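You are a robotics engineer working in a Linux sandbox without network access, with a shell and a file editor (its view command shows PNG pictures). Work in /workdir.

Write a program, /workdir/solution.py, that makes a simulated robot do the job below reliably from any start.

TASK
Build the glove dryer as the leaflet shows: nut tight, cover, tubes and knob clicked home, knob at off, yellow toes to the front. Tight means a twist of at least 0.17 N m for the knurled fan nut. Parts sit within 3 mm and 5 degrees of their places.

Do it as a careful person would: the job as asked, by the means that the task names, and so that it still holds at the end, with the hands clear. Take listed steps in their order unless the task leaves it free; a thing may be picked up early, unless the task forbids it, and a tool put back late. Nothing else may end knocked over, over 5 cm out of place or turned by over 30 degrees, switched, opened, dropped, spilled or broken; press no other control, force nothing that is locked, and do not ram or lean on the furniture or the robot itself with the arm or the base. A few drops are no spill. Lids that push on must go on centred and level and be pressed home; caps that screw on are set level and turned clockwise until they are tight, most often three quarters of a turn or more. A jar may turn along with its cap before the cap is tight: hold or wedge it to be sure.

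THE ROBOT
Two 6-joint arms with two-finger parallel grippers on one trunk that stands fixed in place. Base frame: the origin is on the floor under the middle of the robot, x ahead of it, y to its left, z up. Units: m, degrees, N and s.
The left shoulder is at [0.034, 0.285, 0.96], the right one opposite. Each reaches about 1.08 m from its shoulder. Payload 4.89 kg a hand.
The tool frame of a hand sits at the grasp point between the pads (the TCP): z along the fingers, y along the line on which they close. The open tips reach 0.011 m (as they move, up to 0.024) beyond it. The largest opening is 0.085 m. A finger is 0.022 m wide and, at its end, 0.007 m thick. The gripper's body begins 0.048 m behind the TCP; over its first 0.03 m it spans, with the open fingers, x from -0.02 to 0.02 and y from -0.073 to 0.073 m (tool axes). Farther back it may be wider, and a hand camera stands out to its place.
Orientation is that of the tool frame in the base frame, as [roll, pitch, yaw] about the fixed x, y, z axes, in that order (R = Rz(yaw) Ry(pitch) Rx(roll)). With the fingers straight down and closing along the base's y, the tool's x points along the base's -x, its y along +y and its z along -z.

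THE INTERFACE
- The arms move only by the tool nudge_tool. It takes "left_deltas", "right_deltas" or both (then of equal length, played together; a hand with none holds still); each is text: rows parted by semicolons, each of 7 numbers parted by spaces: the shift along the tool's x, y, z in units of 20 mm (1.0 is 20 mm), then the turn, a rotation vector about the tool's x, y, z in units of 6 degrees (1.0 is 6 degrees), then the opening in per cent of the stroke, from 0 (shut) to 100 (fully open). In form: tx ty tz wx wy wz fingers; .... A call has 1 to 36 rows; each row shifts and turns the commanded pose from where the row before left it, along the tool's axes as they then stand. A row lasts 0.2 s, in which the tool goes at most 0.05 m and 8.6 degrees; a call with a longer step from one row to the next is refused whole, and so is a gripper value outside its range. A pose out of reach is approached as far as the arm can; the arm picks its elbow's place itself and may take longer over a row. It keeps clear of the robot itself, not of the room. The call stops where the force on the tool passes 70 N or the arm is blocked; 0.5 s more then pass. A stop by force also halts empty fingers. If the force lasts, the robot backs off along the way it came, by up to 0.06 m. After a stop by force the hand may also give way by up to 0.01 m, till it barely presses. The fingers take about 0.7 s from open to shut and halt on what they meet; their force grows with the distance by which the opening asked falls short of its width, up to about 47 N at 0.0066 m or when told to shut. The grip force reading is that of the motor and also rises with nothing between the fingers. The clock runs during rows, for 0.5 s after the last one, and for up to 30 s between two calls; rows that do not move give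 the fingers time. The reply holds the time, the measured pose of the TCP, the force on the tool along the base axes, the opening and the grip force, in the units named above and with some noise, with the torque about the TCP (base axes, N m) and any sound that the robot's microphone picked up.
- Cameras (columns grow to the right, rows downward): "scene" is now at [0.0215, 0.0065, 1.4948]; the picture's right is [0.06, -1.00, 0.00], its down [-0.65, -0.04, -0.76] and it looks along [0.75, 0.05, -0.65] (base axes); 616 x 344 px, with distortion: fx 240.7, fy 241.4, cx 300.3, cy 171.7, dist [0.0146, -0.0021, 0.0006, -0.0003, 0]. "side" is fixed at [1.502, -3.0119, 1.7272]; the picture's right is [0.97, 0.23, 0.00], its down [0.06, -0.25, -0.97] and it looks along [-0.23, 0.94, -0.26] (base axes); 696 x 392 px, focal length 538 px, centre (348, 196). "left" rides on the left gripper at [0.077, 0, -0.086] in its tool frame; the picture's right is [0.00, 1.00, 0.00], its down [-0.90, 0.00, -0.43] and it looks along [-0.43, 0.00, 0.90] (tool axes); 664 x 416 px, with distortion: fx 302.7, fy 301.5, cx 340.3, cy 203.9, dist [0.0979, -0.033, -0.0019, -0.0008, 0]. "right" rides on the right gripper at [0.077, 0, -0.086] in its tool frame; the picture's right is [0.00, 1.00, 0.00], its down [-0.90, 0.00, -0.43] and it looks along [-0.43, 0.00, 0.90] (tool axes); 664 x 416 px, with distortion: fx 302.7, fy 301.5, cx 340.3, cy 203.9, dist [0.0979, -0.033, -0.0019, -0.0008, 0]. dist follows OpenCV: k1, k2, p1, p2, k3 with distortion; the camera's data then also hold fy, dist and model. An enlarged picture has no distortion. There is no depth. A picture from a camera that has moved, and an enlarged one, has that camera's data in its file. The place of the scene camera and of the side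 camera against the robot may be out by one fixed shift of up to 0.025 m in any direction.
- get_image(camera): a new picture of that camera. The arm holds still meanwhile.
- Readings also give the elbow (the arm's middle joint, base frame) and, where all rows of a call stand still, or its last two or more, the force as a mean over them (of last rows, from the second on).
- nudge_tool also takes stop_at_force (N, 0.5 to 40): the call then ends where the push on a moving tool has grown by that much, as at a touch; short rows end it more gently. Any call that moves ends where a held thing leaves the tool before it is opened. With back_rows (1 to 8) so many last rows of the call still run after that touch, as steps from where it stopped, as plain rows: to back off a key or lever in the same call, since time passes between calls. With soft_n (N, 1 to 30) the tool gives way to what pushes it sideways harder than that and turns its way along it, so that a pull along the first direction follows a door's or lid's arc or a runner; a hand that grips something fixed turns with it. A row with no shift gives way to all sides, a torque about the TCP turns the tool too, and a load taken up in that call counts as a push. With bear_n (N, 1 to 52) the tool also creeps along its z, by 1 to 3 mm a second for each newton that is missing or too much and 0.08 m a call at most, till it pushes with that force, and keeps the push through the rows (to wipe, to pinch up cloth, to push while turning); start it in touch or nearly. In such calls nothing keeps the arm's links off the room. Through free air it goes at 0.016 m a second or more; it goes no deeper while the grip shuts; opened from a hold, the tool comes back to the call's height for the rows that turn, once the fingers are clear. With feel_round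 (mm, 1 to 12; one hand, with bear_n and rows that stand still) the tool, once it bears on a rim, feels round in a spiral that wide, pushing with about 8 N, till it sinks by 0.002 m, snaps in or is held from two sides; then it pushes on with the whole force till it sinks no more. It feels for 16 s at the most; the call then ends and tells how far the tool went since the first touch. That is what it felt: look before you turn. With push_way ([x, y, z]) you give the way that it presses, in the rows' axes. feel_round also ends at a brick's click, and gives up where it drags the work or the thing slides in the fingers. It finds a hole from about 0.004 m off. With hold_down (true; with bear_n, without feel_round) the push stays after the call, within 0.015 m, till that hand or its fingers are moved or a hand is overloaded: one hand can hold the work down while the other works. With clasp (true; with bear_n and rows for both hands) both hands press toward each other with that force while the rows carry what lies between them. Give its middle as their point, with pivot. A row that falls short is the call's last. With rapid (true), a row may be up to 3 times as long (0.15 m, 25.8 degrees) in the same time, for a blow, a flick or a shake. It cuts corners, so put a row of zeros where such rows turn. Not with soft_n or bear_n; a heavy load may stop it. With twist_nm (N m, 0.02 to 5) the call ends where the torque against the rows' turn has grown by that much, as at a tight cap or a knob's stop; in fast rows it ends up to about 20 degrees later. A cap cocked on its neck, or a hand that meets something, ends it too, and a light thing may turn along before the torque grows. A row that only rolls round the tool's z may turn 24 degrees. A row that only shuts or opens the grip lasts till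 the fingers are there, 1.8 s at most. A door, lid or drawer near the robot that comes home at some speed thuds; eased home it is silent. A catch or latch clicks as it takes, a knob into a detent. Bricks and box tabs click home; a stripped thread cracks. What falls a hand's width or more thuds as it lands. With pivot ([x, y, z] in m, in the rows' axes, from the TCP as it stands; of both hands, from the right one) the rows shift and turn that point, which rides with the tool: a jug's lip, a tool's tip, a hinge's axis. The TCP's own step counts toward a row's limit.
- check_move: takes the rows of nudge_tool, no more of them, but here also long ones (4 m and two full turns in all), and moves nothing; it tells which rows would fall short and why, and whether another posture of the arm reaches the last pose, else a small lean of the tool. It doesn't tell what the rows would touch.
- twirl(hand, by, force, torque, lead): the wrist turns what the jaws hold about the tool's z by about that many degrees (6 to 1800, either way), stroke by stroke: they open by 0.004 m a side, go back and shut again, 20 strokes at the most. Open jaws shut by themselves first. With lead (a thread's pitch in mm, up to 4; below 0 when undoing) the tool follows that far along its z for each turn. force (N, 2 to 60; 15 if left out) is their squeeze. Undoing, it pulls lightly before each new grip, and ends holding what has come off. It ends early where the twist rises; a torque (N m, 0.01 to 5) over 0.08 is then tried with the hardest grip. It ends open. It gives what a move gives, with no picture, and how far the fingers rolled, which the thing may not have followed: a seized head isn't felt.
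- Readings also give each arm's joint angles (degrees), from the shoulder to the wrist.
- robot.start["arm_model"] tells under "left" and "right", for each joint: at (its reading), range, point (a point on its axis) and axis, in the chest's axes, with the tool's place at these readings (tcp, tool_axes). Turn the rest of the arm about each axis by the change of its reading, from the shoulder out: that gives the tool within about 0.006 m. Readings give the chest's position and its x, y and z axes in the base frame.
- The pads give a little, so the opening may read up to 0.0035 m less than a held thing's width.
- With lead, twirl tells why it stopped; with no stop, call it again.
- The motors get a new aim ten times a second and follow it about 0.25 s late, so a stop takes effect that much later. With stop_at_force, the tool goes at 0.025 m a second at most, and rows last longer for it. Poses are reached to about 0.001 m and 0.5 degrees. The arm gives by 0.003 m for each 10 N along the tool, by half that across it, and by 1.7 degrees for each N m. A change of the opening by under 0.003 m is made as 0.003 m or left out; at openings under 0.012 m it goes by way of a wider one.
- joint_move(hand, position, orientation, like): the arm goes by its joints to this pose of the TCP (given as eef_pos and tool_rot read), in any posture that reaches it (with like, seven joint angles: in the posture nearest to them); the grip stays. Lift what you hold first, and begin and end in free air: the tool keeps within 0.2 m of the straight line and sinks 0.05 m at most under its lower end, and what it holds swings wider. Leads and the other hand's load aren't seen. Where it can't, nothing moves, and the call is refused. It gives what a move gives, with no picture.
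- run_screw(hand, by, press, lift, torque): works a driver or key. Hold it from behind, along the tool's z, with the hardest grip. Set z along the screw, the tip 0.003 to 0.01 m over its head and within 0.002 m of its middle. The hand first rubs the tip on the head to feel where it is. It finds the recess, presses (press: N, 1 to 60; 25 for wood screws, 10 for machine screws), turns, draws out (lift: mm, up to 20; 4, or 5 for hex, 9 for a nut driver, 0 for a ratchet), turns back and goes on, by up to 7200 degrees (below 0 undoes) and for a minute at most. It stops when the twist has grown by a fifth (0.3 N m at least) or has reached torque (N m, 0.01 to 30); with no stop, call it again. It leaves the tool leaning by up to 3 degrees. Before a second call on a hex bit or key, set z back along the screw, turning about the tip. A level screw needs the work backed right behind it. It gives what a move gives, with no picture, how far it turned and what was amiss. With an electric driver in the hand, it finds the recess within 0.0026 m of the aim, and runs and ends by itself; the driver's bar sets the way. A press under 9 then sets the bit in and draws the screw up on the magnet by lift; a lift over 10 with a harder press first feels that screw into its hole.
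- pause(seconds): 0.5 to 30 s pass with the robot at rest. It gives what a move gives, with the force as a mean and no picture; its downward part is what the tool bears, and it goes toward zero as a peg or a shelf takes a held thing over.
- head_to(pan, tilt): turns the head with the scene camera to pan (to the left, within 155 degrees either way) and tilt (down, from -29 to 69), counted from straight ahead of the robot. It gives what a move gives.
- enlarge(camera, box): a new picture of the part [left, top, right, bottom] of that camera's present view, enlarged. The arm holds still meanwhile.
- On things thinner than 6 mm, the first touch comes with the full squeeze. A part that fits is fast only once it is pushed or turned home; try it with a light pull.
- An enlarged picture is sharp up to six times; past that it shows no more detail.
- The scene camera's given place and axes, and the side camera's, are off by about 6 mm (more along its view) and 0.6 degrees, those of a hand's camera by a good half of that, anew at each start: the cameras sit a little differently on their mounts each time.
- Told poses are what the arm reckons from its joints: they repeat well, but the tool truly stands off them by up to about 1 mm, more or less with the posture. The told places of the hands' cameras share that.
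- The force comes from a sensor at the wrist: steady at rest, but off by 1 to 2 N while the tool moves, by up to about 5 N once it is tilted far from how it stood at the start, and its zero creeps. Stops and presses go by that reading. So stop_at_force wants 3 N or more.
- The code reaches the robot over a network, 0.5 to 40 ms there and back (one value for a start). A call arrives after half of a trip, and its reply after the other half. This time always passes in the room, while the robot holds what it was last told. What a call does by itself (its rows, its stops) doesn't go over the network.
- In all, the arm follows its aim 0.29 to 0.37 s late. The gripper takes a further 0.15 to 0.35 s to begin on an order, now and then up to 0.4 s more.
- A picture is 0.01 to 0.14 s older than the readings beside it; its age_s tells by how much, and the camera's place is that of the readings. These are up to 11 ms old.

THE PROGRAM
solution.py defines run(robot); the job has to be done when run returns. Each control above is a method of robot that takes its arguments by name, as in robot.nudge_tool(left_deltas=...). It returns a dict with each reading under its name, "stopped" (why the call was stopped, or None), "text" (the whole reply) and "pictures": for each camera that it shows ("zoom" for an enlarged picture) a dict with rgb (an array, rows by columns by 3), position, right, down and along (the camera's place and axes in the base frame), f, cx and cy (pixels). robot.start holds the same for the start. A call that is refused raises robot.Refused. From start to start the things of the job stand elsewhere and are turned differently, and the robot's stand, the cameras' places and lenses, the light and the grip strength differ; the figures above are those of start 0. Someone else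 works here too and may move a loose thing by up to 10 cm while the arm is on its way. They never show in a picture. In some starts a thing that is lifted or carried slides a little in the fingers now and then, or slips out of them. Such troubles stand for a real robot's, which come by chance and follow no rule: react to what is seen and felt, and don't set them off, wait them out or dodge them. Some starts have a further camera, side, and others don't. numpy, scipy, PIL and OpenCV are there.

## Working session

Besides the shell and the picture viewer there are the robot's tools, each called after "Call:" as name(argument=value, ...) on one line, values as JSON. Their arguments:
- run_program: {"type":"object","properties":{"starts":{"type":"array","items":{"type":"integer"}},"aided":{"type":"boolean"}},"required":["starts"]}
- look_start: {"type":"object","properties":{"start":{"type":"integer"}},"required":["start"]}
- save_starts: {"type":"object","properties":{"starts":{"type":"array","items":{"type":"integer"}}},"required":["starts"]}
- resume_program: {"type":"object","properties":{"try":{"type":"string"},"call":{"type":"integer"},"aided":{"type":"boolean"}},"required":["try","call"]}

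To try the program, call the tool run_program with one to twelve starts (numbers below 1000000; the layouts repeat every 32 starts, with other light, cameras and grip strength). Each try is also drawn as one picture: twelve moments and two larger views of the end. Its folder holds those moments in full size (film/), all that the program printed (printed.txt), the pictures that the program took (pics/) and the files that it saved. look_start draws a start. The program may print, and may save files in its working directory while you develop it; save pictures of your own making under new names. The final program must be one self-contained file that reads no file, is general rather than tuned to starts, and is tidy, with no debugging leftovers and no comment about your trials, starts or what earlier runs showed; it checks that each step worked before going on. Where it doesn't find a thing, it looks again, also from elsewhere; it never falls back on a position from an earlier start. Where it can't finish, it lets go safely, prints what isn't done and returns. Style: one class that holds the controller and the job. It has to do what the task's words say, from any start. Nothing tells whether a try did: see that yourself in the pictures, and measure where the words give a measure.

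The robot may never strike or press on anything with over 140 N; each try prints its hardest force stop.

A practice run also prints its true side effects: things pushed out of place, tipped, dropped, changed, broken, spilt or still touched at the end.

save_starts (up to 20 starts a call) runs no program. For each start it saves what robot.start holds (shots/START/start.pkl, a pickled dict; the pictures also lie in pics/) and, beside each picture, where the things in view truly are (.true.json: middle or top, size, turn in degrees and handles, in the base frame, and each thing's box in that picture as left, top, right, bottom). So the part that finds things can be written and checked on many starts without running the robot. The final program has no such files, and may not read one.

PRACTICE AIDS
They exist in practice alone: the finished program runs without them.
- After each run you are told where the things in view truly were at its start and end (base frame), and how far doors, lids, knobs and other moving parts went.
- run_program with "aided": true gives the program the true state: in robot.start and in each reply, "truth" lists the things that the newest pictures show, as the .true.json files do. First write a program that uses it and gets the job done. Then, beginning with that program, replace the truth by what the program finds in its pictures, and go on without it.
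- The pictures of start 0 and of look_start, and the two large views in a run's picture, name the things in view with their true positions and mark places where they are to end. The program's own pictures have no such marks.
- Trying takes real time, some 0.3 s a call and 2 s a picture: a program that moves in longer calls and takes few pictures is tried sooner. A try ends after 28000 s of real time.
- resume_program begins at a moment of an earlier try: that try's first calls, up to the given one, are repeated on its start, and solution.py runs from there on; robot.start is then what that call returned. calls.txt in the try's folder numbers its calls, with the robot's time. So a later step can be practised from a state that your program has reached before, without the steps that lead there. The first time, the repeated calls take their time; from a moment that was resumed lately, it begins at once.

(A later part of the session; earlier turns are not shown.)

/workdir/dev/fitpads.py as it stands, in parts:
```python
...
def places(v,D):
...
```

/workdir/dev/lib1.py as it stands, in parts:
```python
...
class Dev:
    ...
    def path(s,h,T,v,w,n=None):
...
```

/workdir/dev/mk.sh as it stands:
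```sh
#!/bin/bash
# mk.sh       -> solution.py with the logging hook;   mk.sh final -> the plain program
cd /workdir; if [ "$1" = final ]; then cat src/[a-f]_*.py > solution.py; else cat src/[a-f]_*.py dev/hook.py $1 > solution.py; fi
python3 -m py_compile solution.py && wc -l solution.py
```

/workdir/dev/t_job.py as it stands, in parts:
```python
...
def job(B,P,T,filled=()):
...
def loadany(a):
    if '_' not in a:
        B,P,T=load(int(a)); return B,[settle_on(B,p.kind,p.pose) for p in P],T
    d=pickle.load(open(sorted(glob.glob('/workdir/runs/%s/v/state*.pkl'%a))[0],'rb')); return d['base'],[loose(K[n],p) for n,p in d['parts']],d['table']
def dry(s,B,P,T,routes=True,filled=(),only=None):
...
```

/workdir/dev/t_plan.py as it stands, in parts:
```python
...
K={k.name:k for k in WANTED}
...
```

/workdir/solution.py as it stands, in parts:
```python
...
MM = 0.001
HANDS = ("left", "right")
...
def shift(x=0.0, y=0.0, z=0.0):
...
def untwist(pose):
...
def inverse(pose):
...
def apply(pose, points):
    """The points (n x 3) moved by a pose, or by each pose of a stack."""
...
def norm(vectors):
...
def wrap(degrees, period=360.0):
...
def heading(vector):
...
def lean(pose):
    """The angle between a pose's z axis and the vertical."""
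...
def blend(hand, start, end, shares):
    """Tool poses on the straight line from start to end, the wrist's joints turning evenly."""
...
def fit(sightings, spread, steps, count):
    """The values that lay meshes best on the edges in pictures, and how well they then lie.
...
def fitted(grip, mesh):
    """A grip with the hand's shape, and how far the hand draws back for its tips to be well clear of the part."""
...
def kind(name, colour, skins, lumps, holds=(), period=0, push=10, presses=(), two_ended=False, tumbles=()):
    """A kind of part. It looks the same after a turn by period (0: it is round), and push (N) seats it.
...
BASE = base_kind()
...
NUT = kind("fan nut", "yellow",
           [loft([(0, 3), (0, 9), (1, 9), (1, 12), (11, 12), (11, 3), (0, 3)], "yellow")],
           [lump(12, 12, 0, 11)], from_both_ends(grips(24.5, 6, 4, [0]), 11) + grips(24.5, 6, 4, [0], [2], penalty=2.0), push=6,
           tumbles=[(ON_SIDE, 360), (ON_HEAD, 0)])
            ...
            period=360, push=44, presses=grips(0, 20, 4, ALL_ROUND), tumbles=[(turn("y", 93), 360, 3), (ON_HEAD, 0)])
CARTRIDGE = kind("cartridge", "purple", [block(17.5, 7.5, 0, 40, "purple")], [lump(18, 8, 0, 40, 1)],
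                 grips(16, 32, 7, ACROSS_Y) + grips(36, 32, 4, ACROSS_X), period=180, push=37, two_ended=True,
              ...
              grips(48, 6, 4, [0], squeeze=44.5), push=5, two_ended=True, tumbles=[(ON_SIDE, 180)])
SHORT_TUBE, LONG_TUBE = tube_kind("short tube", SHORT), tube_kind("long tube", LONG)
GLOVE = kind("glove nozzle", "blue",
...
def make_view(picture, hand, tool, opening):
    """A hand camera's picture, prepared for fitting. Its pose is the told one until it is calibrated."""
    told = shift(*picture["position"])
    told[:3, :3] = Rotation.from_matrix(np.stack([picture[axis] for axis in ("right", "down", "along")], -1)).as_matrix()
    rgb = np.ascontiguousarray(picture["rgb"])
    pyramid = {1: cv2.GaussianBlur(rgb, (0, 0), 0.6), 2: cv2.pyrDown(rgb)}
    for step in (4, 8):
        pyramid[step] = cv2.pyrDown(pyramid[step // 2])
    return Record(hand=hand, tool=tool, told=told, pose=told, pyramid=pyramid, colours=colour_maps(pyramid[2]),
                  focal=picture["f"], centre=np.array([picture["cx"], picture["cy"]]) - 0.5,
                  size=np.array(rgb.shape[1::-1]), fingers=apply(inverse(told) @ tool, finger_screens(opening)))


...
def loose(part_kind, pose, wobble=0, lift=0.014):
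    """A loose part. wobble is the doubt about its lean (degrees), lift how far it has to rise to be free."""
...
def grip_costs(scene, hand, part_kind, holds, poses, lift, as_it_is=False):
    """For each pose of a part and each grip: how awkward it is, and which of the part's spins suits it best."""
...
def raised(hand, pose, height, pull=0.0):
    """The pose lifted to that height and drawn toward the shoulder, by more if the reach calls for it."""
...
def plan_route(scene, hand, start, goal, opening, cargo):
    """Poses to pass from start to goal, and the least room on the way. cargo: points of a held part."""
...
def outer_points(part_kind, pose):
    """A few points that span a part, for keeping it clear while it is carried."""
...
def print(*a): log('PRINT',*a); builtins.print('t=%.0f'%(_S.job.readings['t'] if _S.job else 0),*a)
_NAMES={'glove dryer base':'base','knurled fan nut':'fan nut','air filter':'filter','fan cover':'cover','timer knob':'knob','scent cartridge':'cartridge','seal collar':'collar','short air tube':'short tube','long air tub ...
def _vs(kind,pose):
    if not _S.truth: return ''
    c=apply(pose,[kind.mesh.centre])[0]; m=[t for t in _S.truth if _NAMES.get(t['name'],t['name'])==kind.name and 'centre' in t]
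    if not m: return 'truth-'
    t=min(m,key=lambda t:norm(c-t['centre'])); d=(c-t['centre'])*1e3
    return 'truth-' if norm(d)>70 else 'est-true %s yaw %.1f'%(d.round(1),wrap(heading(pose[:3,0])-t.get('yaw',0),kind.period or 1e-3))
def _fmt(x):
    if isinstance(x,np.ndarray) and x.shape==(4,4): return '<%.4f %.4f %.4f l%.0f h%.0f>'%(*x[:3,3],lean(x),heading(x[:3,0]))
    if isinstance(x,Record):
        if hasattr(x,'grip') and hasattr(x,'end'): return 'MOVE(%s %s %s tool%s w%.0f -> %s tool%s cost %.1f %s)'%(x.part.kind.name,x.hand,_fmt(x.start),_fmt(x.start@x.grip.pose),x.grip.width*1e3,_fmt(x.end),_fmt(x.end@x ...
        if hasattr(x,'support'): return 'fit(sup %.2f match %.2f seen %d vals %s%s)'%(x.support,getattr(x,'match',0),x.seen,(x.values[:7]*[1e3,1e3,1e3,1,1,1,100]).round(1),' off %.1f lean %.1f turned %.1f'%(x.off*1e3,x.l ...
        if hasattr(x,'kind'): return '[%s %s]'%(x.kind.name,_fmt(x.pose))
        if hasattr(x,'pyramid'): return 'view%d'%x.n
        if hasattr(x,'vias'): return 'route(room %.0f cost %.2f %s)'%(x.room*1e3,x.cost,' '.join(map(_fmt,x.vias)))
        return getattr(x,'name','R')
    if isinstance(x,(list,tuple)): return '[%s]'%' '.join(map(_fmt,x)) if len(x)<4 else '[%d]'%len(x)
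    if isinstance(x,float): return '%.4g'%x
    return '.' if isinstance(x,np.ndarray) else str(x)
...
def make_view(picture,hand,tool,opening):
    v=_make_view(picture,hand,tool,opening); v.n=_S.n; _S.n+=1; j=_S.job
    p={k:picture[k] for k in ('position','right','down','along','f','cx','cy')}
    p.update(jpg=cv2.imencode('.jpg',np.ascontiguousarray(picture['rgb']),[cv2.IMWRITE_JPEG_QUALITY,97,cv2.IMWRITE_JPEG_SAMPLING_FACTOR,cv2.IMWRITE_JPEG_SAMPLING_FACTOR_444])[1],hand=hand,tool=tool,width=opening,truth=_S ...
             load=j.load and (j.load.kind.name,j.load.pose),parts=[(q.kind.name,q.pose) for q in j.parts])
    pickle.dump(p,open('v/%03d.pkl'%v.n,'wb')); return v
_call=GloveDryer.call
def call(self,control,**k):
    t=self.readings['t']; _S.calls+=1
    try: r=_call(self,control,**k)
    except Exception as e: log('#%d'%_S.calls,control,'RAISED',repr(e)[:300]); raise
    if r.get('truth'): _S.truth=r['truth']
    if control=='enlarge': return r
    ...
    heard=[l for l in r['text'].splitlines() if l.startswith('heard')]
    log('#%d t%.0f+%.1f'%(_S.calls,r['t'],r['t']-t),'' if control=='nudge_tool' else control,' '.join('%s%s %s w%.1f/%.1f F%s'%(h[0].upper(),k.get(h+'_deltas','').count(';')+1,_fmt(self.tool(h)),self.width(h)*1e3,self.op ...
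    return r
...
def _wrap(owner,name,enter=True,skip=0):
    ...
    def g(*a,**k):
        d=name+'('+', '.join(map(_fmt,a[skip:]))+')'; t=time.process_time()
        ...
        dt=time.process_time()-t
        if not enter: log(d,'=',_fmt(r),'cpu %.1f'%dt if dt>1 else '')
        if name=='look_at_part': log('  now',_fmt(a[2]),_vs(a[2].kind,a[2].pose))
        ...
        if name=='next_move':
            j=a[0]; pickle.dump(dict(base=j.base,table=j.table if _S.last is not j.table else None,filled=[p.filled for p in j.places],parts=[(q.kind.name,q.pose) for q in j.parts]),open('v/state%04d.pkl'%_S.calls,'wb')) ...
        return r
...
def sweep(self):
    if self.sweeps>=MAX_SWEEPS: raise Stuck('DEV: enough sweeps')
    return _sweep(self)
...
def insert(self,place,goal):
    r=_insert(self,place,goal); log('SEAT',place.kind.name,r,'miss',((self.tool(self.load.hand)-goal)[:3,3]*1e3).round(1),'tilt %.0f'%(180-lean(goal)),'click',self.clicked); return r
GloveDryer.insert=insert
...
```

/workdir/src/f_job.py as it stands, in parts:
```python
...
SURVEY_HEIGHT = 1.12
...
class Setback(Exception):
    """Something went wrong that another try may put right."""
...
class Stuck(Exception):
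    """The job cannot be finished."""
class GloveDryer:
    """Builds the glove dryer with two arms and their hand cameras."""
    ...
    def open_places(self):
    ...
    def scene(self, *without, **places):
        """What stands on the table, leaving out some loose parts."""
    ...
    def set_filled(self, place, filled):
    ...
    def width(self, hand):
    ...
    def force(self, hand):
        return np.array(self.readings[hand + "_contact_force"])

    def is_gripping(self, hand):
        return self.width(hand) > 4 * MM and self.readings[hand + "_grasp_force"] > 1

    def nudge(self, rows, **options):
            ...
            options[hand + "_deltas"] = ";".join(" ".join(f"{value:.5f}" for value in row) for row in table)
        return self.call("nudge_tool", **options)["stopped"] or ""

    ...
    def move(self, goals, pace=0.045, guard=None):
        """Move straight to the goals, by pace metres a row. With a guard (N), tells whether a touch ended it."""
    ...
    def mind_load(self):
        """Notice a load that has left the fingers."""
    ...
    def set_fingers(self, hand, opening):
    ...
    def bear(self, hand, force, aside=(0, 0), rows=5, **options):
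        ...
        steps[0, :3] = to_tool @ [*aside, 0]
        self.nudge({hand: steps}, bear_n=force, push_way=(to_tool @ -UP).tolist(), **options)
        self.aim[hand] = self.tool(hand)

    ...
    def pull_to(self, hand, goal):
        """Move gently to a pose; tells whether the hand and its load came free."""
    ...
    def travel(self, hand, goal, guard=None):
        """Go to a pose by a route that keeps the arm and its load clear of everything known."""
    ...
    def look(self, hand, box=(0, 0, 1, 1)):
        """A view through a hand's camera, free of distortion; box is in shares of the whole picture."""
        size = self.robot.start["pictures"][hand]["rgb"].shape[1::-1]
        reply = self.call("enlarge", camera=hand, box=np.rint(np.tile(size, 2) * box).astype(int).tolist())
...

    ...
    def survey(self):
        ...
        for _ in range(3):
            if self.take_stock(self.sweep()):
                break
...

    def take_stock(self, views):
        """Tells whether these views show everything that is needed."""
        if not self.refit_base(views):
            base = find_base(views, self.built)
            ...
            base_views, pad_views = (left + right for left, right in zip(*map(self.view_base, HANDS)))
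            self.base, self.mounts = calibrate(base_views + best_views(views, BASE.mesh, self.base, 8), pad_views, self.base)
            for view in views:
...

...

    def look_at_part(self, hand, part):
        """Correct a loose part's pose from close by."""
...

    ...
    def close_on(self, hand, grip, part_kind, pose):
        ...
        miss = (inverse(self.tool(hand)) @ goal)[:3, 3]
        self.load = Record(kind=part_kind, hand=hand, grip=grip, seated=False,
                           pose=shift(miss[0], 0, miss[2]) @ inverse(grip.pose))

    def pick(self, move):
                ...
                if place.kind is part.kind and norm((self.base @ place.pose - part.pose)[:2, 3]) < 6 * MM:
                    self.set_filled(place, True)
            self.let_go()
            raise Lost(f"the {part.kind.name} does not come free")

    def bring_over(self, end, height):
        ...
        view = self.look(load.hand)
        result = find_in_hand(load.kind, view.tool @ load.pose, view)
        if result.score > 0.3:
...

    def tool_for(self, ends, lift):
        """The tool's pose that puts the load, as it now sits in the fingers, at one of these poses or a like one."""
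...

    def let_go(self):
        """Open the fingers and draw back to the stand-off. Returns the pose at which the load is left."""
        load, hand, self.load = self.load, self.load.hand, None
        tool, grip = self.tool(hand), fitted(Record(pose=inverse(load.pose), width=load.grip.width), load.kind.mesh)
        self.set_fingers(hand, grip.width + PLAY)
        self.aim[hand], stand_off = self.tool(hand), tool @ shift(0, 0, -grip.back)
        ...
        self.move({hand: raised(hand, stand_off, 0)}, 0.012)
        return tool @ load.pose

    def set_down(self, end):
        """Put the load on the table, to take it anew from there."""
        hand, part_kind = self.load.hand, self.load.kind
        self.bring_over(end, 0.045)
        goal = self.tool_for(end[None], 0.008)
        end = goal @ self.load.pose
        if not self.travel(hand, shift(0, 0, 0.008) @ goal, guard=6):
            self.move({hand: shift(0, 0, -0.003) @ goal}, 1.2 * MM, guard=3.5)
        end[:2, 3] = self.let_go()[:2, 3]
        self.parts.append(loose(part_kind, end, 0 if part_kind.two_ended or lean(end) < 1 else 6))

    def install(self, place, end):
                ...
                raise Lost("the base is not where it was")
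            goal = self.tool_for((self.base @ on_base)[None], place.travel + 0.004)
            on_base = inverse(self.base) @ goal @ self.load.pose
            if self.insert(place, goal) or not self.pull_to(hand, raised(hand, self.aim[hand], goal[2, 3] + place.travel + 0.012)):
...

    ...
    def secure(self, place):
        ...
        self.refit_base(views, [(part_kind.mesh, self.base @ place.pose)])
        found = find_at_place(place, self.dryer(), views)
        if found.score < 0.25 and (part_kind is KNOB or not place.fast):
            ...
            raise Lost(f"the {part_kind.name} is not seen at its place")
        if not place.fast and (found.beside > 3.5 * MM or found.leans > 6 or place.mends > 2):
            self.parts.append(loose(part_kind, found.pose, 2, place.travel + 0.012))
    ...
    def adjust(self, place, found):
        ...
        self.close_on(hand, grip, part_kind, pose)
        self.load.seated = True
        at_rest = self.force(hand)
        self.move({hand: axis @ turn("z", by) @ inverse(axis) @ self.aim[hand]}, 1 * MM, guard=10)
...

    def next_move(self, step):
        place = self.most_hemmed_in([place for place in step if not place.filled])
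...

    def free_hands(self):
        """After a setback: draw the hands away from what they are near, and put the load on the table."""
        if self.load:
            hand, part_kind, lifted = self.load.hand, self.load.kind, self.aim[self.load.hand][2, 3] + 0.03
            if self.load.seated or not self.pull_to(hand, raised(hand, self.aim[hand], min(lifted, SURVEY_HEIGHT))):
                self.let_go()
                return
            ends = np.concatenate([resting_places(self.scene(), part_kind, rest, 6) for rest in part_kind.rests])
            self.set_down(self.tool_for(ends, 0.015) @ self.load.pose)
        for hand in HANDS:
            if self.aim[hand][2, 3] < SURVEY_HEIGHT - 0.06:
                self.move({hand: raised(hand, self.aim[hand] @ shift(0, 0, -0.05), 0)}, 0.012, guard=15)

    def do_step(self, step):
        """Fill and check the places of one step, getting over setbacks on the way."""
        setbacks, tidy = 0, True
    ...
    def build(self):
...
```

```bash
cd /workdir && grep -h "twirl" runs/014_start1{29,33,47}/log.txt | cut -c1-260 | sed 's/{.*}//' ; python3 - <<'E'
def sub(f,a,b,n=1):
    s=open(f).read(); assert s.count(a)>=1,(f,a); open(f,'w').write(s.replace(a,b) if n==0 else s.replace(a,b,n))
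f='/workdir/src/f_job.py'
sub(f,'''grip=grip, seated=False,
                           pose=shift''','''grip=grip, origin=pose,
                           pose=shift''')
sub(f,'''        self.load.seated = True
''','''        self.load.origin = None
''')
s=open(f).read()
a=s.index('    def tool_for('); b=s.index('    def let_go')
s=s[:a]+'''    def present_grip(self):
        return fitted(Record(pose=inverse(self.load.pose), width=self.load.grip.width), self.load.kind.mesh)

    def tool_for(self, end, lift):
        """The tool's pose that puts the load, as it now sits in the fingers, at this pose or a like one; or None."""
        load, grip = self.load, self.present_grip()
        for as_it_is in (True, False):
            costs, spins = grip_costs(self.scene(), load.hand, load.kind, [grip], end[None], lift, as_it_is)
            if np.isfinite(costs[0, 0]):
                return end @ load.kind.spins[spins[0, 0]] @ grip.pose
        return None

'''+s[b:]
open(f,'w').write(s)
sub(f,'''        load, hand, self.load = self.load, self.load.hand, None
        tool, grip = self.tool(hand), fitted(Record(pose=inverse(load.pose), width=load.grip.width), load.kind.mesh)
''','''        hand, grip, self.load = self.load.hand, self.present_grip(), None
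        tool = self.tool(hand)
''')
sub(f,'''        return tool @ load.pose

''','''        return tool @ inverse(grip.pose)

''')
sub(f,'''        hand, part_kind = self.load.hand, self.load.kind
        self.bring_over(end, 0.045)
        goal = self.tool_for(end[None], 0.008)
        end = goal @ self.load.pose
        if not self.travel(hand, shift(0, 0, 0.008) @ goal, guard=6):
            self.move({hand: shift(0, 0, -0.003) @ goal}, 1.2 * MM, guard=3.5)
        end[:2, 3] = self.let_go()[:2, 3]
        self.parts.append(loose(part_kind, end, 0 if part_kind.two_ended or lean(end) < 1 else 6))
''','''        load, hand, part_kind = self.load, self.load.hand, self.load.kind
        self.bring_over(end, 0.045)
        goal = self.tool_for(end, 0.008)
        if goal is None:
            goal, load.pose, self.up_to_date = end @ load.grip.pose, inverse(load.grip.pose), False
        end = goal @ load.pose
        if not self.travel(hand, shift(0, 0, 0.008) @ goal, guard=6):
            self.move({hand: shift(0, 0, -0.003) @ goal}, 1.2 * MM, guard=3.5)
        end[:2, 3] = self.let_go()[:2, 3]
        self.parts.append(loose(part_kind, end, 0 if part_kind.two_ended or lean(end) < 1 else 6))
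''')
sub(f,'''            goal = self.tool_for((self.base @ on_base)[None], place.travel + 0.004)
''','''            goal = self.tool_for(self.base @ on_base, place.travel + 0.004)
            if goal is None:
                raise Setback(f"the {part_kind.name} sits awkwardly in the fingers")
''')
s=open(f).read()
a=s.index('    def free_hands('); b=s.index('    def do_step')
s=s[:a]+'''    def free_hands(self):
        """After a setback: draw the hands away from what they are near, and put the load back where it came from."""
        if self.load:
            hand, origin = self.load.hand, self.load.origin
            above = raised(hand, self.aim[hand], min(self.aim[hand][2, 3] + 0.03, SURVEY_HEIGHT))
            if origin is not None and self.pull_to(hand, above):
                self.set_down(origin)
            else:
                self.let_go()
            return
        for hand in HANDS:
            if self.aim[hand][2, 3] < SURVEY_HEIGHT - 0.06:
                self.move({hand: raised(hand, self.aim[hand] @ shift(0, 0, -0.05), 0)}, 0.012, guard=15)

'''+s[b:]
open(f,'w').write(s)
sub(f,'''                    self.set_filled(place, True)
            self.let_go()
''','''                    self.set_filled(place, True)
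                    place.fast = bool(part.kind.presses)
            self.let_go()
''')
sub(f,"found.leans > 6 or place.mends > 2):","found.leans > 6 or place.mends > 2 or part_kind is NUT):")
E
cat > dev/hook.py <<'E'


# ===== development hook (not part of the final program) =====
import builtins, glob, os, pickle, sys, time, traceback
np.set_printoptions(suppress=True,linewidth=200,precision=4)
_log=open('log.txt','a',buffering=1); os.makedirs('v',exist_ok=True)
_S=Record(n=0,calls=0,job=None,truth=None,depth=0,last=None,tf=None)
MAX_SWEEPS=9; RESUME=None; DROPS={}; STOP_AFTER=None
def log(*a): builtins.print('  '*_S.depth+' '.join(str(x) for x in a),file=_log)
def print(*a): log('PRINT',*a); builtins.print('t=%.0f'%(_S.job.readings['t'] if _S.job else 0),*a)
_NAMES={'glove dryer base':'base','knurled fan nut':'fan nut','air filter':'filter','fan cover':'cover','timer knob':'knob','scent cartridge':'cartridge','seal collar':'collar','short air tube':'short tube','long air tube':'long tube'}
def _vs(kind,pose):
    if not _S.truth: return ''
    c=apply(pose,[kind.mesh.centre])[0]; m=[t for t in _S.truth if _NAMES.get(t['name'],t['name'])==kind.name and 'centre' in t]
    if not m: return 'truth-'
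    t=min(m,key=lambda t:norm(c-t['centre'])); d=(c-t['centre'])*1e3
    return 'truth-' if norm(d)>70 else 'est-true %s yaw %.1f'%(d.round(1),wrap(heading(pose[:3,0])-t.get('yaw',0),kind.period or 1e-3))
def _fmt(x):
    if isinstance(x,np.ndarray) and x.shape==(4,4): return '<%.4f %.4f %.4f l%.0f h%.0f>'%(*x[:3,3],lean(x),heading(x[:3,0]))
    if isinstance(x,Record):
        if hasattr(x,'grip') and hasattr(x,'end'): return 'MOVE(%s %s %s tool%s w%.0f -> %s tool%s cost %.1f %s)'%(x.part.kind.name,x.hand,_fmt(x.start),_fmt(x.start@x.grip.pose),x.grip.width*1e3,_fmt(x.end),_fmt(x.end@x.grip.pose),x.cost,'site' if x.place else 'table')
        if hasattr(x,'support'): return 'fit(sup %.2f match %.2f seen %d vals %s%s)'%(x.support,getattr(x,'match',0),x.seen,(x.values[:7]*[1e3,1e3,1e3,1,1,1,100]).round(1),' beside %.1f above %.1f lean %.1f turned %.1f'%(x.beside*1e3,x.above*1e3,x.leans,x.turned) if hasattr(x,'beside') else '')
        if hasattr(x,'kind'): return '[%s %s]'%(x.kind.name,_fmt(x.pose))
        if hasattr(x,'pyramid'): return 'view%d'%x.n
        if hasattr(x,'vias'): return 'route(room %.0f cost %.2f %s)'%(x.room*1e3,x.cost,' '.join(map(_fmt,x.vias)))
        return getattr(x,'name','R')
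    if isinstance(x,(list,tuple)): return '[%s]'%' '.join(map(_fmt,x)) if len(x)<4 else '[%d]'%len(x)
    if isinstance(x,float): return '%.4g'%x
    return '.' if isinstance(x,np.ndarray) else str(x)
_make_view=make_view
def make_view(picture,hand,tool,opening):
    v=_make_view(picture,hand,tool,opening); v.n=_S.n; _S.n+=1; j=_S.job
    p={k:picture[k] for k in ('position','right','down','along','f','cx','cy')}
    p.update(jpg=cv2.imencode('.jpg',np.ascontiguousarray(picture['rgb']),[cv2.IMWRITE_JPEG_QUALITY,97,cv2.IMWRITE_JPEG_SAMPLING_FACTOR,cv2.IMWRITE_JPEG_SAMPLING_FACTOR_444])[1],hand=hand,tool=tool,width=opening,truth=_S.truth,mounts=j.mounts,base=j.base,filled=[p.filled for p in j.places],call=_S.calls,
             load=j.load and (j.load.kind.name,j.load.pose),parts=[(q.kind.name,q.pose) for q in j.parts])
    pickle.dump(p,open('v/%03d.pkl'%v.n,'wb')); return v
_call=GloveDryer.call
def call(self,control,**k):
    t=self.readings['t']; _S.calls+=1
    try: r=_call(self,control,**k)
    except Exception as e: log('#%d'%_S.calls,control,'RAISED',repr(e)[:300]); raise
    if r.get('truth'): _S.truth=r['truth']
    if control=='enlarge': return r
    hs=[h for h in HANDS if h+'_deltas' in k or k.get('hand')==h]; o={a:(round(b,1) if isinstance(b,float) else b) for a,b in k.items() if not a.endswith('deltas') and a not in('hand','push_way')}
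    heard=[l for l in r['text'].splitlines() if l.startswith('heard')]
    log('#%d t%.0f'%(_S.calls,r['t']),'' if control=='nudge_tool' else control,' '.join('%s%s %s w%.1f/%.1f g%.0f F%s'%(h[0].upper(),k.get(h+'_deltas','').count(';')+1,_fmt(self.tool(h)),self.width(h)*1e3,self.opening[h]*1e3,r[h+'_grasp_force'],np.round(r[h+'_contact_force']).astype(int)) for h in hs),o or '',('STOP '+r['stopped'][:150]) if r['stopped'] else '',*heard)
    return r
GloveDryer.call=call
def _dump(j):
    if _S.last is not j.table: _S.tf=os.path.abspath('v/table%04d.pkl'%_S.calls); pickle.dump(j.table,open(_S.tf,'wb')); _S.last=j.table
    pickle.dump(dict(base=j.base,tablefile=os.path.basename(_S.tf),flags=[(p.filled,p.fast,p.checked) for p in j.places],filled=[p.filled for p in j.places],parts=[(q.kind.name,q.pose) for q in j.parts],extra=[(q.wobble,q.lift) for q in j.parts],mounts=j.mounts,aim=j.aim,opening=j.opening,sweeps=j.sweeps,n=_S.n),open('v/state%04d.pkl'%_S.calls,'wb'))
def _wrap(owner,name,enter=True,skip=0):
    f=getattr(owner,name,None) if owner else globals().get(name)
    if not f: return
    def g(*a,**k):
        d=name+'('+', '.join(map(_fmt,a[skip:]))+')'; t=time.process_time()
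        if name=='next_move':
            _dump(a[0])
            if STOP_AFTER is not None and sum(p.checked for p in a[0].places)>=STOP_AFTER: raise Stuck('DEV: stop')
        if enter: log(d); _S.depth+=1
        try: r=f(*a,**k)
        finally:
            if enter: _S.depth-=1
        dt=time.process_time()-t
        if not enter: log(d,'=',_fmt(r),'cpu %.1f'%dt if dt>1 else '')
        if name=='look_at_part': log('  now',_fmt(a[2]),_vs(a[2].kind,a[2].pose))
        if name=='find_in_hand': log('  ',_fmt(r.pose),'moved',(untwist(inverse(a[1])@r.pose)*[1e3,1e3,1e3,1,1,1]).round(1),_vs(a[0],r.pose))
        if name=='find_at_place': log('  AT',a[0].kind.name,[v.n for v in a[2]],_vs(a[0].kind,r.pose))
        if name=='calibrate': log('  mounts',[(untwist(m)*[1e3,1e3,1e3,1,1,1]).round(1) for m in r[1].values()])
        if name=='take_stock' and a[0].base is not None:
            j=a[0]; log('base',_fmt(j.base),_vs(BASE,j.base),'parts',len(j.parts),'of',len(j.open_places())); [log('  ',_fmt(p),'%.2f'%getattr(p,'score',0),_vs(p.kind,p.pose)) for p in j.parts]
        return r
    if owner: setattr(owner,name,g)
    else: globals()[name]=g
for _n in 'survey take_stock park pick bring_over let_go set_down install insert tighten press_home adjust secure free_hands look_at_part withdraw'.split(): _wrap(GloveDryer,_n,True,1)
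_wrap(GloveDryer,'next_move',False,1)
for _n in 'find_in_hand find_at_place plan_route calibrate'.split(): _wrap(None,_n,False,9)
_locate=locate
def locate(*a,**k):
    r=_locate(*a,**k); n=sys._getframe(1).f_code.co_name
    if n in('look_at_part','refit_base'): log('see' if n[0]=='l' else 'base',_fmt(a[2]),_fmt(r),_vs(BASE,r.pose) if n[0]=='r' else '')
    return r
_sweep=GloveDryer.sweep
def sweep(self):
    if self.sweeps>=MAX_SWEEPS: raise Stuck('DEV: enough sweeps')
    return _sweep(self)
GloveDryer.sweep=sweep
_insert=GloveDryer.insert
def insert(self,place,goal):
    r=_insert(self,place,goal); log('SEAT',place.kind.name,r,'miss',((self.tool(self.load.hand)-goal)[:3,3]*1e3).round(1),'tilt %.0f'%(180-lean(goal)),'fast',place.fast); return r
GloveDryer.insert=insert
_bring=GloveDryer.bring_over
def bring_over(self,end,height):
    n=self.load.kind.name
    if DROPS.get(n):
        share=DROPS[n].pop(0)
        if share:
            hand=self.load.hand; goal=end@inverse(self.load.pose); goal=raised(hand,goal,goal[2,3]+height)
            rt=plan_route(self.scene(),hand,self.aim[hand],goal,self.opening[hand],outer_points(self.load.kind,self.load.pose)); vs=rt.vias or [self.aim[hand],goal]
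            self.move({hand:vs[0]}); self.move({hand:blend(hand,vs[0],vs[1],np.array([share]))[0]}); log('DEV DROP',n); self.set_fingers(hand,self.width(hand)+.006); self.mind_load()
    return _bring(self,end,height)
GloveDryer.bring_over=bring_over
def _resume(j,robot):
    run,c=RESUME; d=pickle.load(open('/workdir/runs/%s/v/state%04d.pkl'%(run,c),'rb')); K={p.kind.name:p.kind for p in j.places}
    j.table=pickle.load(open('/workdir/runs/%s/v/%s'%(run,d['tablefile']),'rb')); j.base,j.mounts,j.aim,j.opening,j.sweeps=(d[k] for k in('base','mounts','aim','opening','sweeps'))
    for p,f in zip(j.places,d['flags']): p.filled,p.fast,p.checked=f
    j.set_filled(j.places[0],j.places[0].filled); j.parts=[loose(K[n],p,*e) for (n,p),e in zip(d['parts'],d['extra'])]; j.up_to_date=True; _S.calls=c; _S.n=d['n']
    robot.start['pictures']={h:{'rgb':np.zeros((416,664,3))} for h in HANDS}
def run(robot):
    j=_S.job=GloveDryer(robot); _S.truth=robot.start.get('truth'); t=time.time()
    try:
        if RESUME: _resume(j,robot)
        j.build()
    except Exception: log(traceback.format_exc()); builtins.print(traceback.format_exc()[-600:])
    import resource
    log('END t %.0f calls %d views %d cpu %.0f real %.0f MB %.0f'%(j.readings['t'],_S.calls,_S.n,time.process_time(),time.time()-t,resource.getrusage(0).ru_maxrss/1024))
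E
python3 - <<'E'
f='/workdir/dev/t_job.py'; s=open(f).read()
s=s.replace("return d['base'],[loose(K[n],p) for n,p in d['parts']],d['table']","return d['base'],[loose(K[n],p) for n,p in d['parts']],d.get('table') or pickle.load(open('/workdir/runs/%s/v/%s'%(a,d['tablefile']),'rb'))")
open(f,'w').write(s)
E
dev/mk.sh; python3 -m pyflakes solution.py 2>/dev/null | head; python3 dev/t_job.py 128 129 142 133
```

```text
      #92 t184+62.4 twirl R1 <0.8893 -0.0773 0.8534 l179 h-164> w37.6/0.0 F[ 0  0 -1]  
      #93 t249+65.1 twirl R1 <0.8892 -0.0776 0.8512 l179 h-165> w37.6/37.6 F[ 1  1 -1]  
      #94 t287+38.1 twirl R1 <0.8894 -0.0772 0.8501 l179 h-124> w37.6/37.6 F[-1  0 -1]  STOP the twist at the wrist rose to the torque asked for
      #91 t186+63.2 twirl R1 <0.8913 -0.1576 0.8526 l179 h-168> w36.0/0.0 F[0 1 0]  
      #92 t251+65.0 twirl R1 <0.8918 -0.1576 0.8508 l178 h-168> w36.0/36.0 F[1 0 0]  
      #93 t288+37.1 twirl R1 <0.8907 -0.1578 0.8501 l178 h-177> w36.0/36.0 F[0 0 0]  STOP the twist at the wrist rose to the torque asked for
      #89 t172+61.3 twirl R1 <0.8876 -0.1868 0.8504 l179 h-175> w35.7/0.0 F[ 0 -1  0]  
      #90 t236+64.0 twirl R1 <0.8875 -0.1867 0.8481 l179 h-175> w35.7/35.7 F[ 0 -1  0]  
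      #91 t273+36.4 twirl R1 <0.8878 -0.1868 0.8475 l179 h174> w35.7/35.7 F[0 0 0]  STOP the twist at the wrist rose to the torque asked for
1895 solution.py
128 moves 24 t 23 coll~ w48 L0:0>0:0, coll~ w48 L0:0>0:0, long~ w36 L40:1>50:2, shor~ w36 L0:0>0:0, glov~ w17 L10:0>10:0, boot~ w43 L0:0>0:0
129 moves 19 t 18 glov w44 L40:1>40:1, boot~ w43 R0:0>0:0
142 moves 21 t 14 coll~ w48 L10:0>10:0, shor_ w36 L0:0>0:0, glov w54 R30:1>30:2, glov w54 R20:0>20:0, boot~ w43 L0:0>0:0
133 moves 21 t 16 fan w42 L30:4>30:1, coll~ w48 L20:0>20:0, long_ w36 R15:1>0:0, glov~ w17 L0:0>0:0
```

Call:
run_program(starts=[129,133,142,157,131,134], aided=true)

```text
start 129: the program ran to its end; ended at 863 s after 475 calls; force stops 0; side effects: none; picture: runs/016_start129/film.png
truly, at the start (base frame, m): glove dryer base middle [0.89, -0.078, 0.787], turned -89.0 degrees; fan middle [0.887, 0.138, 0.749], turned -4.0 degrees; air filter middle [0.763, 0.453, 0.759], turned 170.0 degrees; scent cartridge middle [0.667, 0.157, 0.76], turned 35.0 degrees; seal collar middle [0.881, 0.244, 0.746], turned -80.0 degrees; boot nozzle middle [0.712, 0.327, 0.77], turned -62.0 degrees; seal collar middle [0.871, 0.452, 0.746], turned -74.0 degrees; boot nozzle middle [0.759, -0.291, 0.77], turned 94.0 degrees; seal collar middle [0.747, 0.236, 0.746], turned -28.0 degrees; glove nozzle middle [0.996, 0.177, 0.781], turned 113.0 degrees; seal collar middle [1.035, 0.303, 0.746], turned -140.0 degrees; glove nozzle middle [0.675, -0.366, 0.781], turned 109.0 degrees; knurled fan nut middle [0.688, 0.055, 0.745], turned -165.0 degrees; fan cover middle [0.736, -0.207, 0.77], turned -178.0 degrees; timer knob middle [0.736, 0.044, 0.748], turned -90.0 degrees; long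 air tube middle [0.959, 0.369, 0.758], turned -167.0 degrees
truly, at the end (base frame, m): glove dryer base middle [0.889, -0.078, 0.787], turned -89.0 degrees; fan middle [0.89, -0.079, 0.814], turned 86.0 degrees; air filter middle [0.889, -0.079, 0.82], turned 126.0 degrees; scent cartridge middle [0.963, -0.076, 0.821], turned 91.0 degrees; seal collar middle [0.943, 0.018, 0.807], turned -121.0 degrees; boot nozzle middle [0.712, 0.327, 0.77], turned -62.0 degrees; seal collar middle [0.867, 0.455, 0.746], turned -73.0 degrees; boot nozzle middle [0.759, -0.291, 0.77], turned 94.0 degrees; seal collar middle [0.945, -0.172, 0.807], turned -87.0 degrees; glove nozzle middle [0.996, 0.177, 0.781], turned 113.0 degrees; seal collar middle [1.035, 0.303, 0.746], turned -140.0 degrees; glove nozzle middle [0.675, -0.366, 0.781], turned 109.0 degrees; knurled fan nut middle [0.889, -0.078, 0.828], turned 172.0 degrees; fan cover middle [0.889, -0.078, 0.832], turned -162.0 degrees; timer knob middle [0.821, -0.079, 0.809], turned -90.0 degrees; long air tube middle [0.959, 0.369, 0.758], turned -167.0 degrees
t=539 trying again, as the collar sits awkwardly in the fingers
t=567 trying again, as the collar sits awkwardly in the fingers
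t=588 trying again, as the fingers did not close on the collar as they should
t=627 trying again, as the collar sits awkwardly in the fingers
t=656 trying again, as the collar sits awkwardly in the fingers
t=690 trying again, as the collar sits awkwardly in the fingers
t=719 trying again, as the collar sits awkwardly in the fingers
t=750 trying again, as the collar sits awkwardly in the fingers
t=782 trying again, as the collar sits awkwardly in the fingers
t=812 trying again, as the collar sits awkwardly in the fingers
t=842 trying again, as the collar sits awkwardly in the fingers
t=842 stopped, as too many tries have failed; not done: collar, collar, short tube, short tube, long tube, long tube, glove nozzle, glove nozzle, boot nozzle, boot nozzle

start 133: the program ran to its end; ended at 990 s after 556 calls; force stops 0; side effects: none; picture: runs/016_start133/film.png
truly, at the start (base frame, m): glove dryer base middle [0.892, -0.157, 0.787], turned -93.0 degrees; fan middle [0.994, 0.052, 0.749], turned 65.0 degrees; air filter middle [0.717, 0.269, 0.759], turned -19.0 degrees; scent cartridge middle [0.83, 0.044, 0.76], turned 25.0 degrees; seal collar middle [0.632, 0.39, 0.746], turned -108.0 degrees; boot nozzle middle [0.722, 0.139, 0.77], turned 51.0 degrees; seal collar middle [0.834, 0.111, 0.746], turned -97.0 degrees; boot nozzle middle [0.697, -0.181, 0.77], turned 58.0 degrees; seal collar middle [1.012, 0.161, 0.746], turned 16.0 degrees; glove nozzle middle [0.879, 0.395, 0.781], turned 124.0 degrees; seal collar middle [0.909, 0.052, 0.746], turned 80.0 degrees; glove nozzle middle [0.78, -0.411, 0.781], turned 168.0 degrees; knurled fan nut middle [0.674, -0.002, 0.745], turned 103.0 degrees; fan cover middle [0.712, -0.327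, 0.77], turned 166.0 degrees; timer knob middle [0.662, -0.104, 0.748], turned -39.0 degrees; long air tube middle [0.863, 0.303, 0.81], turned -179.0 degrees
truly, at the end (base frame, m): glove dryer base middle [0.891, -0.157, 0.787], turned -93.0 degrees; air filter middle [0.891, -0.157, 0.82], turned -52.0 degrees; scent cartridge middle [0.964, -0.16, 0.821], turned 87.0 degrees; seal collar middle [0.942, -0.254, 0.807], turned -123.0 degrees; boot nozzle middle [0.935, -0.064, 0.963], turned -93.0 degrees; seal collar middle [0.951, -0.065, 0.807], turned -131.0 degrees; boot nozzle middle [0.926, -0.254, 0.963], turned -92.0 degrees; seal collar middle [0.834, -0.264, 0.807], turned -18.0 degrees; glove nozzle middle [0.834, -0.265, 0.915], turned -94.0 degrees; seal collar middle [0.844, -0.045, 0.807], turned 138.0 degrees; glove nozzle middle [0.844, -0.045, 0.915], turned -93.0 degrees; knurled fan nut middle [0.891, -0.157, 0.828], turned 75.0 degrees; fan cover middle [0.891, -0.157, 0.832], turned 178.0 degrees; timer knob middle [0.823, -0.154, 0.809], turned -93.0 degrees; long air tube middle [0.95, -0.065, 0.883], turned 148.0 degrees; long air tube middle [0.941, -0.255, 0.883], turned -107.0 degrees
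t=522 trying again, as the fingers did not close on the collar as they should
t=982 the glove dryer is built

start 142: the program ran to its end; ended at 1101 s after 701 calls; force stops 0; side effects: none; picture: runs/016_start142/film.png
truly, at the start (base frame, m): glove dryer base middle [0.926, -0.143, 0.787], turned 86.0 degrees; fan middle [0.992, 0.069, 0.749], turned 171.0 degrees; air filter middle [0.626, 0.318, 0.759], turned -126.0 degrees; scent cartridge middle [0.731, -0.132, 0.76], turned -39.0 degrees; seal collar middle [0.746, 0.524, 0.746], turned -22.0 degrees; boot nozzle middle [0.861, 0.448, 0.77], turned -39.0 degrees; seal collar middle [0.817, 0.075, 0.746], turned 164.0 degrees; boot nozzle middle [0.897, -0.405, 0.77], turned -2.0 degrees; seal collar middle [0.757, 0.332, 0.746], turned 55.0 degrees; glove nozzle middle [0.732, 0.154, 0.781], turned -177.0 degrees; seal collar middle [0.661, 0.12, 0.746], turned 176.0 degrees; glove nozzle middle [0.812, -0.385, 0.781], turned -136.0 degrees; knurled fan nut middle [0.646, -0.039, 0.745], turned -167.0 degrees; fan cover middle [0.714, -0.271, 0.77], turned 175.0 degrees; timer knob middle [0.761, -0.068, 0.748], turned 150.0 degrees; long air tube middle [1.011, 0.327, 0.758], turned -29.0 degrees
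truly, at the end (base frame, m): glove dryer base middle [0.926, -0.143, 0.787], turned 86.0 degrees; fan middle [0.925, -0.142, 0.814], turned -175.0 degrees; air filter middle [0.926, -0.143, 0.82], turned -158.0 degrees; scent cartridge middle [0.854, -0.138, 0.821], turned -94.0 degrees; seal collar middle [0.865, -0.234, 0.807], turned -55.0 degrees; boot nozzle middle [0.88, -0.235, 0.963], turned 86.0 degrees; seal collar middle [0.971, -0.255, 0.807], turned 175.0 degrees; boot nozzle middle [0.892, -0.045, 0.963], turned 87.0 degrees; seal collar middle [0.877, -0.044, 0.807], turned 17.0 degrees; glove nozzle middle [0.97, -0.256, 0.915], turned 86.0 degrees; seal collar middle [0.984, -0.036, 0.807], turned 169.0 degrees; glove nozzle middle [0.984, -0.036, 0.915], turned 86.0 degrees; knurled fan nut middle [0.926, -0.143, 0.828], turned -179.0 degrees; fan cover middle [0.926, -0.143, 0.832], turned -174.0 degrees; timer knob middle [0.994, -0.147, 0.809], turned 84.0 degrees; long air tube middle [0.865, -0.234, 0.883], turned 154.0 degrees
t=123 trying again, as no fan nut can be brought to its place
t=146 trying again, as no fan nut can be brought to its place
t=1059 trying again, as the knob cannot be put right
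t=1076 trying again, as the knob cannot be put right
t=1093 the glove dryer is built

start 157: the program ran to its end; ended at 779 s after 598 calls; force stops 0; side effects: dryer collar0 on the floor; picture: runs/016_start157/film.png
truly, at the start (base frame, m): glove dryer base middle [0.937, -0.21, 0.787], turned 177.0 degrees; fan middle [0.832, 0.026, 0.749], turned 108.0 degrees; air filter middle [0.654, 0.143, 0.759], turned 103.0 degrees; scent cartridge middle [0.725, -0.253, 0.76], turned 4.0 degrees; seal collar middle [0.685, 0.415, 0.746], turned -81.0 degrees; boot nozzle middle [0.818, 0.367, 0.77], turned -58.0 degrees; seal collar middle [1.009, 0.341, 0.746], turned -161.0 degrees; boot nozzle middle [0.667, -0.432, 0.77], turned 15.0 degrees; seal collar middle [0.958, 0.424, 0.746], turned 155.0 degrees; glove nozzle middle [0.756, 0.202, 0.781], turned -74.0 degrees; seal collar middle [0.659, 0.287, 0.746], turned -38.0 degrees; glove nozzle middle [0.848, -0.411, 0.781], turned 92.0 degrees; knurled fan nut middle [0.72, 0.06, 0.745], turned 47.0 degrees; fan cover middle [0.672, -0.324, 0.77], turned -175.0 degrees; timer knob middle [0.721, -0.055, 0.748], turned -77.0 degrees; long air tube middle [0.968, 0.185, 0.758], turned -95.0 degrees
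truly, at the end (base frame, m): glove dryer base middle [0.936, -0.211, 0.787], turned 177.0 degrees; fan middle [0.936, -0.211, 0.814], turned 105.0 degrees; air filter middle [0.935, -0.211, 0.82], turned 85.0 degrees; scent cartridge middle [0.933, -0.283, 0.821], turned -3.0 degrees; seal collar middle [1.029, -0.27, 0.807], turned -127.0 degrees; boot nozzle middle [0.818, 0.367, 0.77], turned -58.0 degrees; seal collar middle [0.838, -0.261, 0.807], turned -178.0 degrees; boot nozzle middle [0.667, -0.432, 0.77], turned 15.0 degrees; seal collar middle [0.513, 0.166, 0.006], turned 155.0 degrees; glove nozzle middle [0.756, 0.202, 0.781], turned -74.0 degrees; seal collar middle [1.048, -0.164, 0.807], turned -141.0 degrees; glove nozzle middle [0.848, -0.411, 0.781], turned 92.0 degrees; knurled fan nut middle [0.936, -0.211, 0.828], turned 37.0 degrees; fan cover middle [0.936, -0.211, 0.832], turned -163.0 degrees; timer knob middle [0.94, -0.143, 0.809], turned 179.0 degrees; long air tube middle [0.968, 0.185, 0.758], turned -95.0 degrees
t=464 trying again, as the collar slipped out of the fingers
t=643 trying again, as no collar is in sight
t=721 trying again, as no collar is in sight
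t=770 stopped, as DEV: enough sweeps; not done: collar, short tube, short tube, long tube, long tube, glove nozzle, glove nozzle, boot nozzle, boot nozzle

start 131: the program ran to its end; ended at 744 s after 577 calls; force stops 0; side effects: dryer collar2 on the floor; dryer collar1 on the floor; picture: runs/016_start131/film.png
truly, at the start (base frame, m): glove dryer base middle [0.87, -0.175, 0.787], turned -90.0 degrees; fan middle [0.665, 0.092, 0.749], turned -61.0 degrees; air filter middle [0.786, 0.43, 0.759], turned 17.0 degrees; scent cartridge middle [0.723, -0.173, 0.76], turned -60.0 degrees; seal collar middle [0.662, 0.232, 0.746], turned 124.0 degrees; boot nozzle middle [0.724, 0.351, 0.77], turned -95.0 degrees; seal collar middle [0.819, 0.056, 0.746], turned 4.0 degrees; boot nozzle middle [0.864, -0.42, 0.77], turned 73.0 degrees; seal collar middle [0.755, 0.243, 0.746], turned -114.0 degrees; glove nozzle middle [0.744, 0.06, 0.781], turned -117.0 degrees; seal collar middle [0.859, 0.164, 0.746], turned -37.0 degrees; glove nozzle middle [0.698, -0.36, 0.781], turned 160.0 degrees; knurled fan nut middle [0.671, -0.023, 0.745], turned -166.0 degrees; fan cover middle [0.669, -0.275, 0.77], turned 168.0 degrees; timer knob middle [0.665, -0.175, 0.748], turned 11.0 degrees; long air tube middle [0.959, 0.341, 0.758], turned -135.0 degrees
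truly, at the end (base frame, m): glove dryer base middle [0.869, -0.175, 0.787], turned -90.0 degrees; fan middle [0.869, -0.176, 0.814], turned -59.0 degrees; air filter middle [0.87, -0.175, 0.82], turned -104.0 degrees; scent cartridge middle [0.942, -0.175, 0.821], turned -90.0 degrees; seal collar middle [0.515, 0.314, 0.024], turned 173.0 degrees; boot nozzle middle [0.724, 0.351, 0.77], turned -95.0 degrees; seal collar middle [0.924, -0.08, 0.807], turned -70.0 degrees; boot nozzle middle [0.864, -0.42, 0.77], turned 73.0 degrees; seal collar middle [0.925, -0.27, 0.807], turned -96.0 degrees; glove nozzle middle [0.744, 0.06, 0.781], turned -117.0 degrees; seal collar middle [-3.422, 2.534, 0.006], turned -116.0 degrees; glove nozzle middle [0.698, -0.36, 0.781], turned 160.0 degrees; knurled fan nut middle [0.869, -0.175, 0.828], turned 173.0 degrees; fan cover middle [0.869, -0.175, 0.832], turned -177.0 degrees; timer knob middle [0.801, -0.175, 0.809], turned -91.0 degrees; long air tube middle [0.959, 0.341, 0.758], turned -135.0 degrees
t=109 trying again, as the fan nut is not where it was seen
t=486 trying again, as the collar slipped out of the fingers
t=644 trying again, as the collar slipped out of the fingers
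t=714 trying again, as no collar is in sight
t=736 stopped, as DEV: enough sweeps; not done: collar, collar, short tube, short tube, long tube, long tube, glove nozzle, glove nozzle, boot nozzle, boot nozzle

start 134: the program ran to its end; ended at 1103 s after 641 calls; force stops 0; side effects: none; picture: runs/016_start134/film.png
truly, at the start (base frame, m): glove dryer base middle [0.887, -0.176, 0.787], turned 74.0 degrees; fan middle [0.66, 0.034, 0.749], turned -130.0 degrees; air filter middle [0.745, 0.414, 0.759], turned -6.0 degrees; scent cartridge middle [0.713, -0.251, 0.76], turned 22.0 degrees; seal collar middle [0.651, 0.279, 0.746], turned -99.0 degrees; boot nozzle middle [1.006, 0.42, 0.77], turned -155.0 degrees; seal collar middle [0.879, 0.128, 0.746], turned 1.0 degrees; boot nozzle middle [0.891, -0.447, 0.77], turned 164.0 degrees; seal collar middle [0.679, 0.19, 0.746], turned -147.0 degrees; glove nozzle middle [0.684, 0.112, 0.781], turned 94.0 degrees; seal collar middle [1.0, 0.182, 0.746], turned -84.0 degrees; glove nozzle middle [0.693, -0.445, 0.781], turned -59.0 degrees; knurled fan nut middle [0.71, -0.038, 0.745], turned -178.0 degrees; fan cover middle [0.69, -0.324, 0.77], turned -111.0 degrees; timer knob middle [0.718, -0.18, 0.748], turned -85.0 degrees; long air tube middle [0.867, 0.344, 0.758], turned -108.0 degrees
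truly, at the end (base frame, m): glove dryer base middle [0.884, -0.174, 0.787], turned 75.0 degrees; fan middle [0.883, -0.175, 0.814], turned -145.0 degrees; air filter middle [0.884, -0.174, 0.82], turned -66.0 degrees; scent cartridge middle [0.814, -0.156, 0.821], turned 75.0 degrees; seal collar middle [0.963, -0.082, 0.807], turned -125.0 degrees; boot nozzle middle [0.82, -0.255, 0.963], turned 75.0 degrees; seal collar middle [0.807, -0.252, 0.807], turned -45.0 degrees; boot nozzle middle [0.871, -0.073, 0.963], turned 74.0 degrees; seal collar middle [0.856, -0.069, 0.807], turned 161.0 degrees; glove nozzle middle [0.906, -0.294, 0.915], turned 75.0 degrees; seal collar middle [0.906, -0.294, 0.807], turned -84.0 degrees; glove nozzle middle [0.963, -0.082, 0.915], turned 75.0 degrees; knurled fan nut middle [0.884, -0.174, 0.828], turned 173.0 degrees; fan cover middle [0.884, -0.174, 0.832], turned -97.0 degrees; timer knob middle [0.95, -0.192, 0.809], turned 72.0 degrees; long air tube middle [0.806, -0.252, 0.883], turned 105.0 degrees
t=484 trying again, as the fingers did not close on the collar as they should
t=560 trying again, as the fingers did not close on the collar as they should
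t=1103 the glove dryer is built
```

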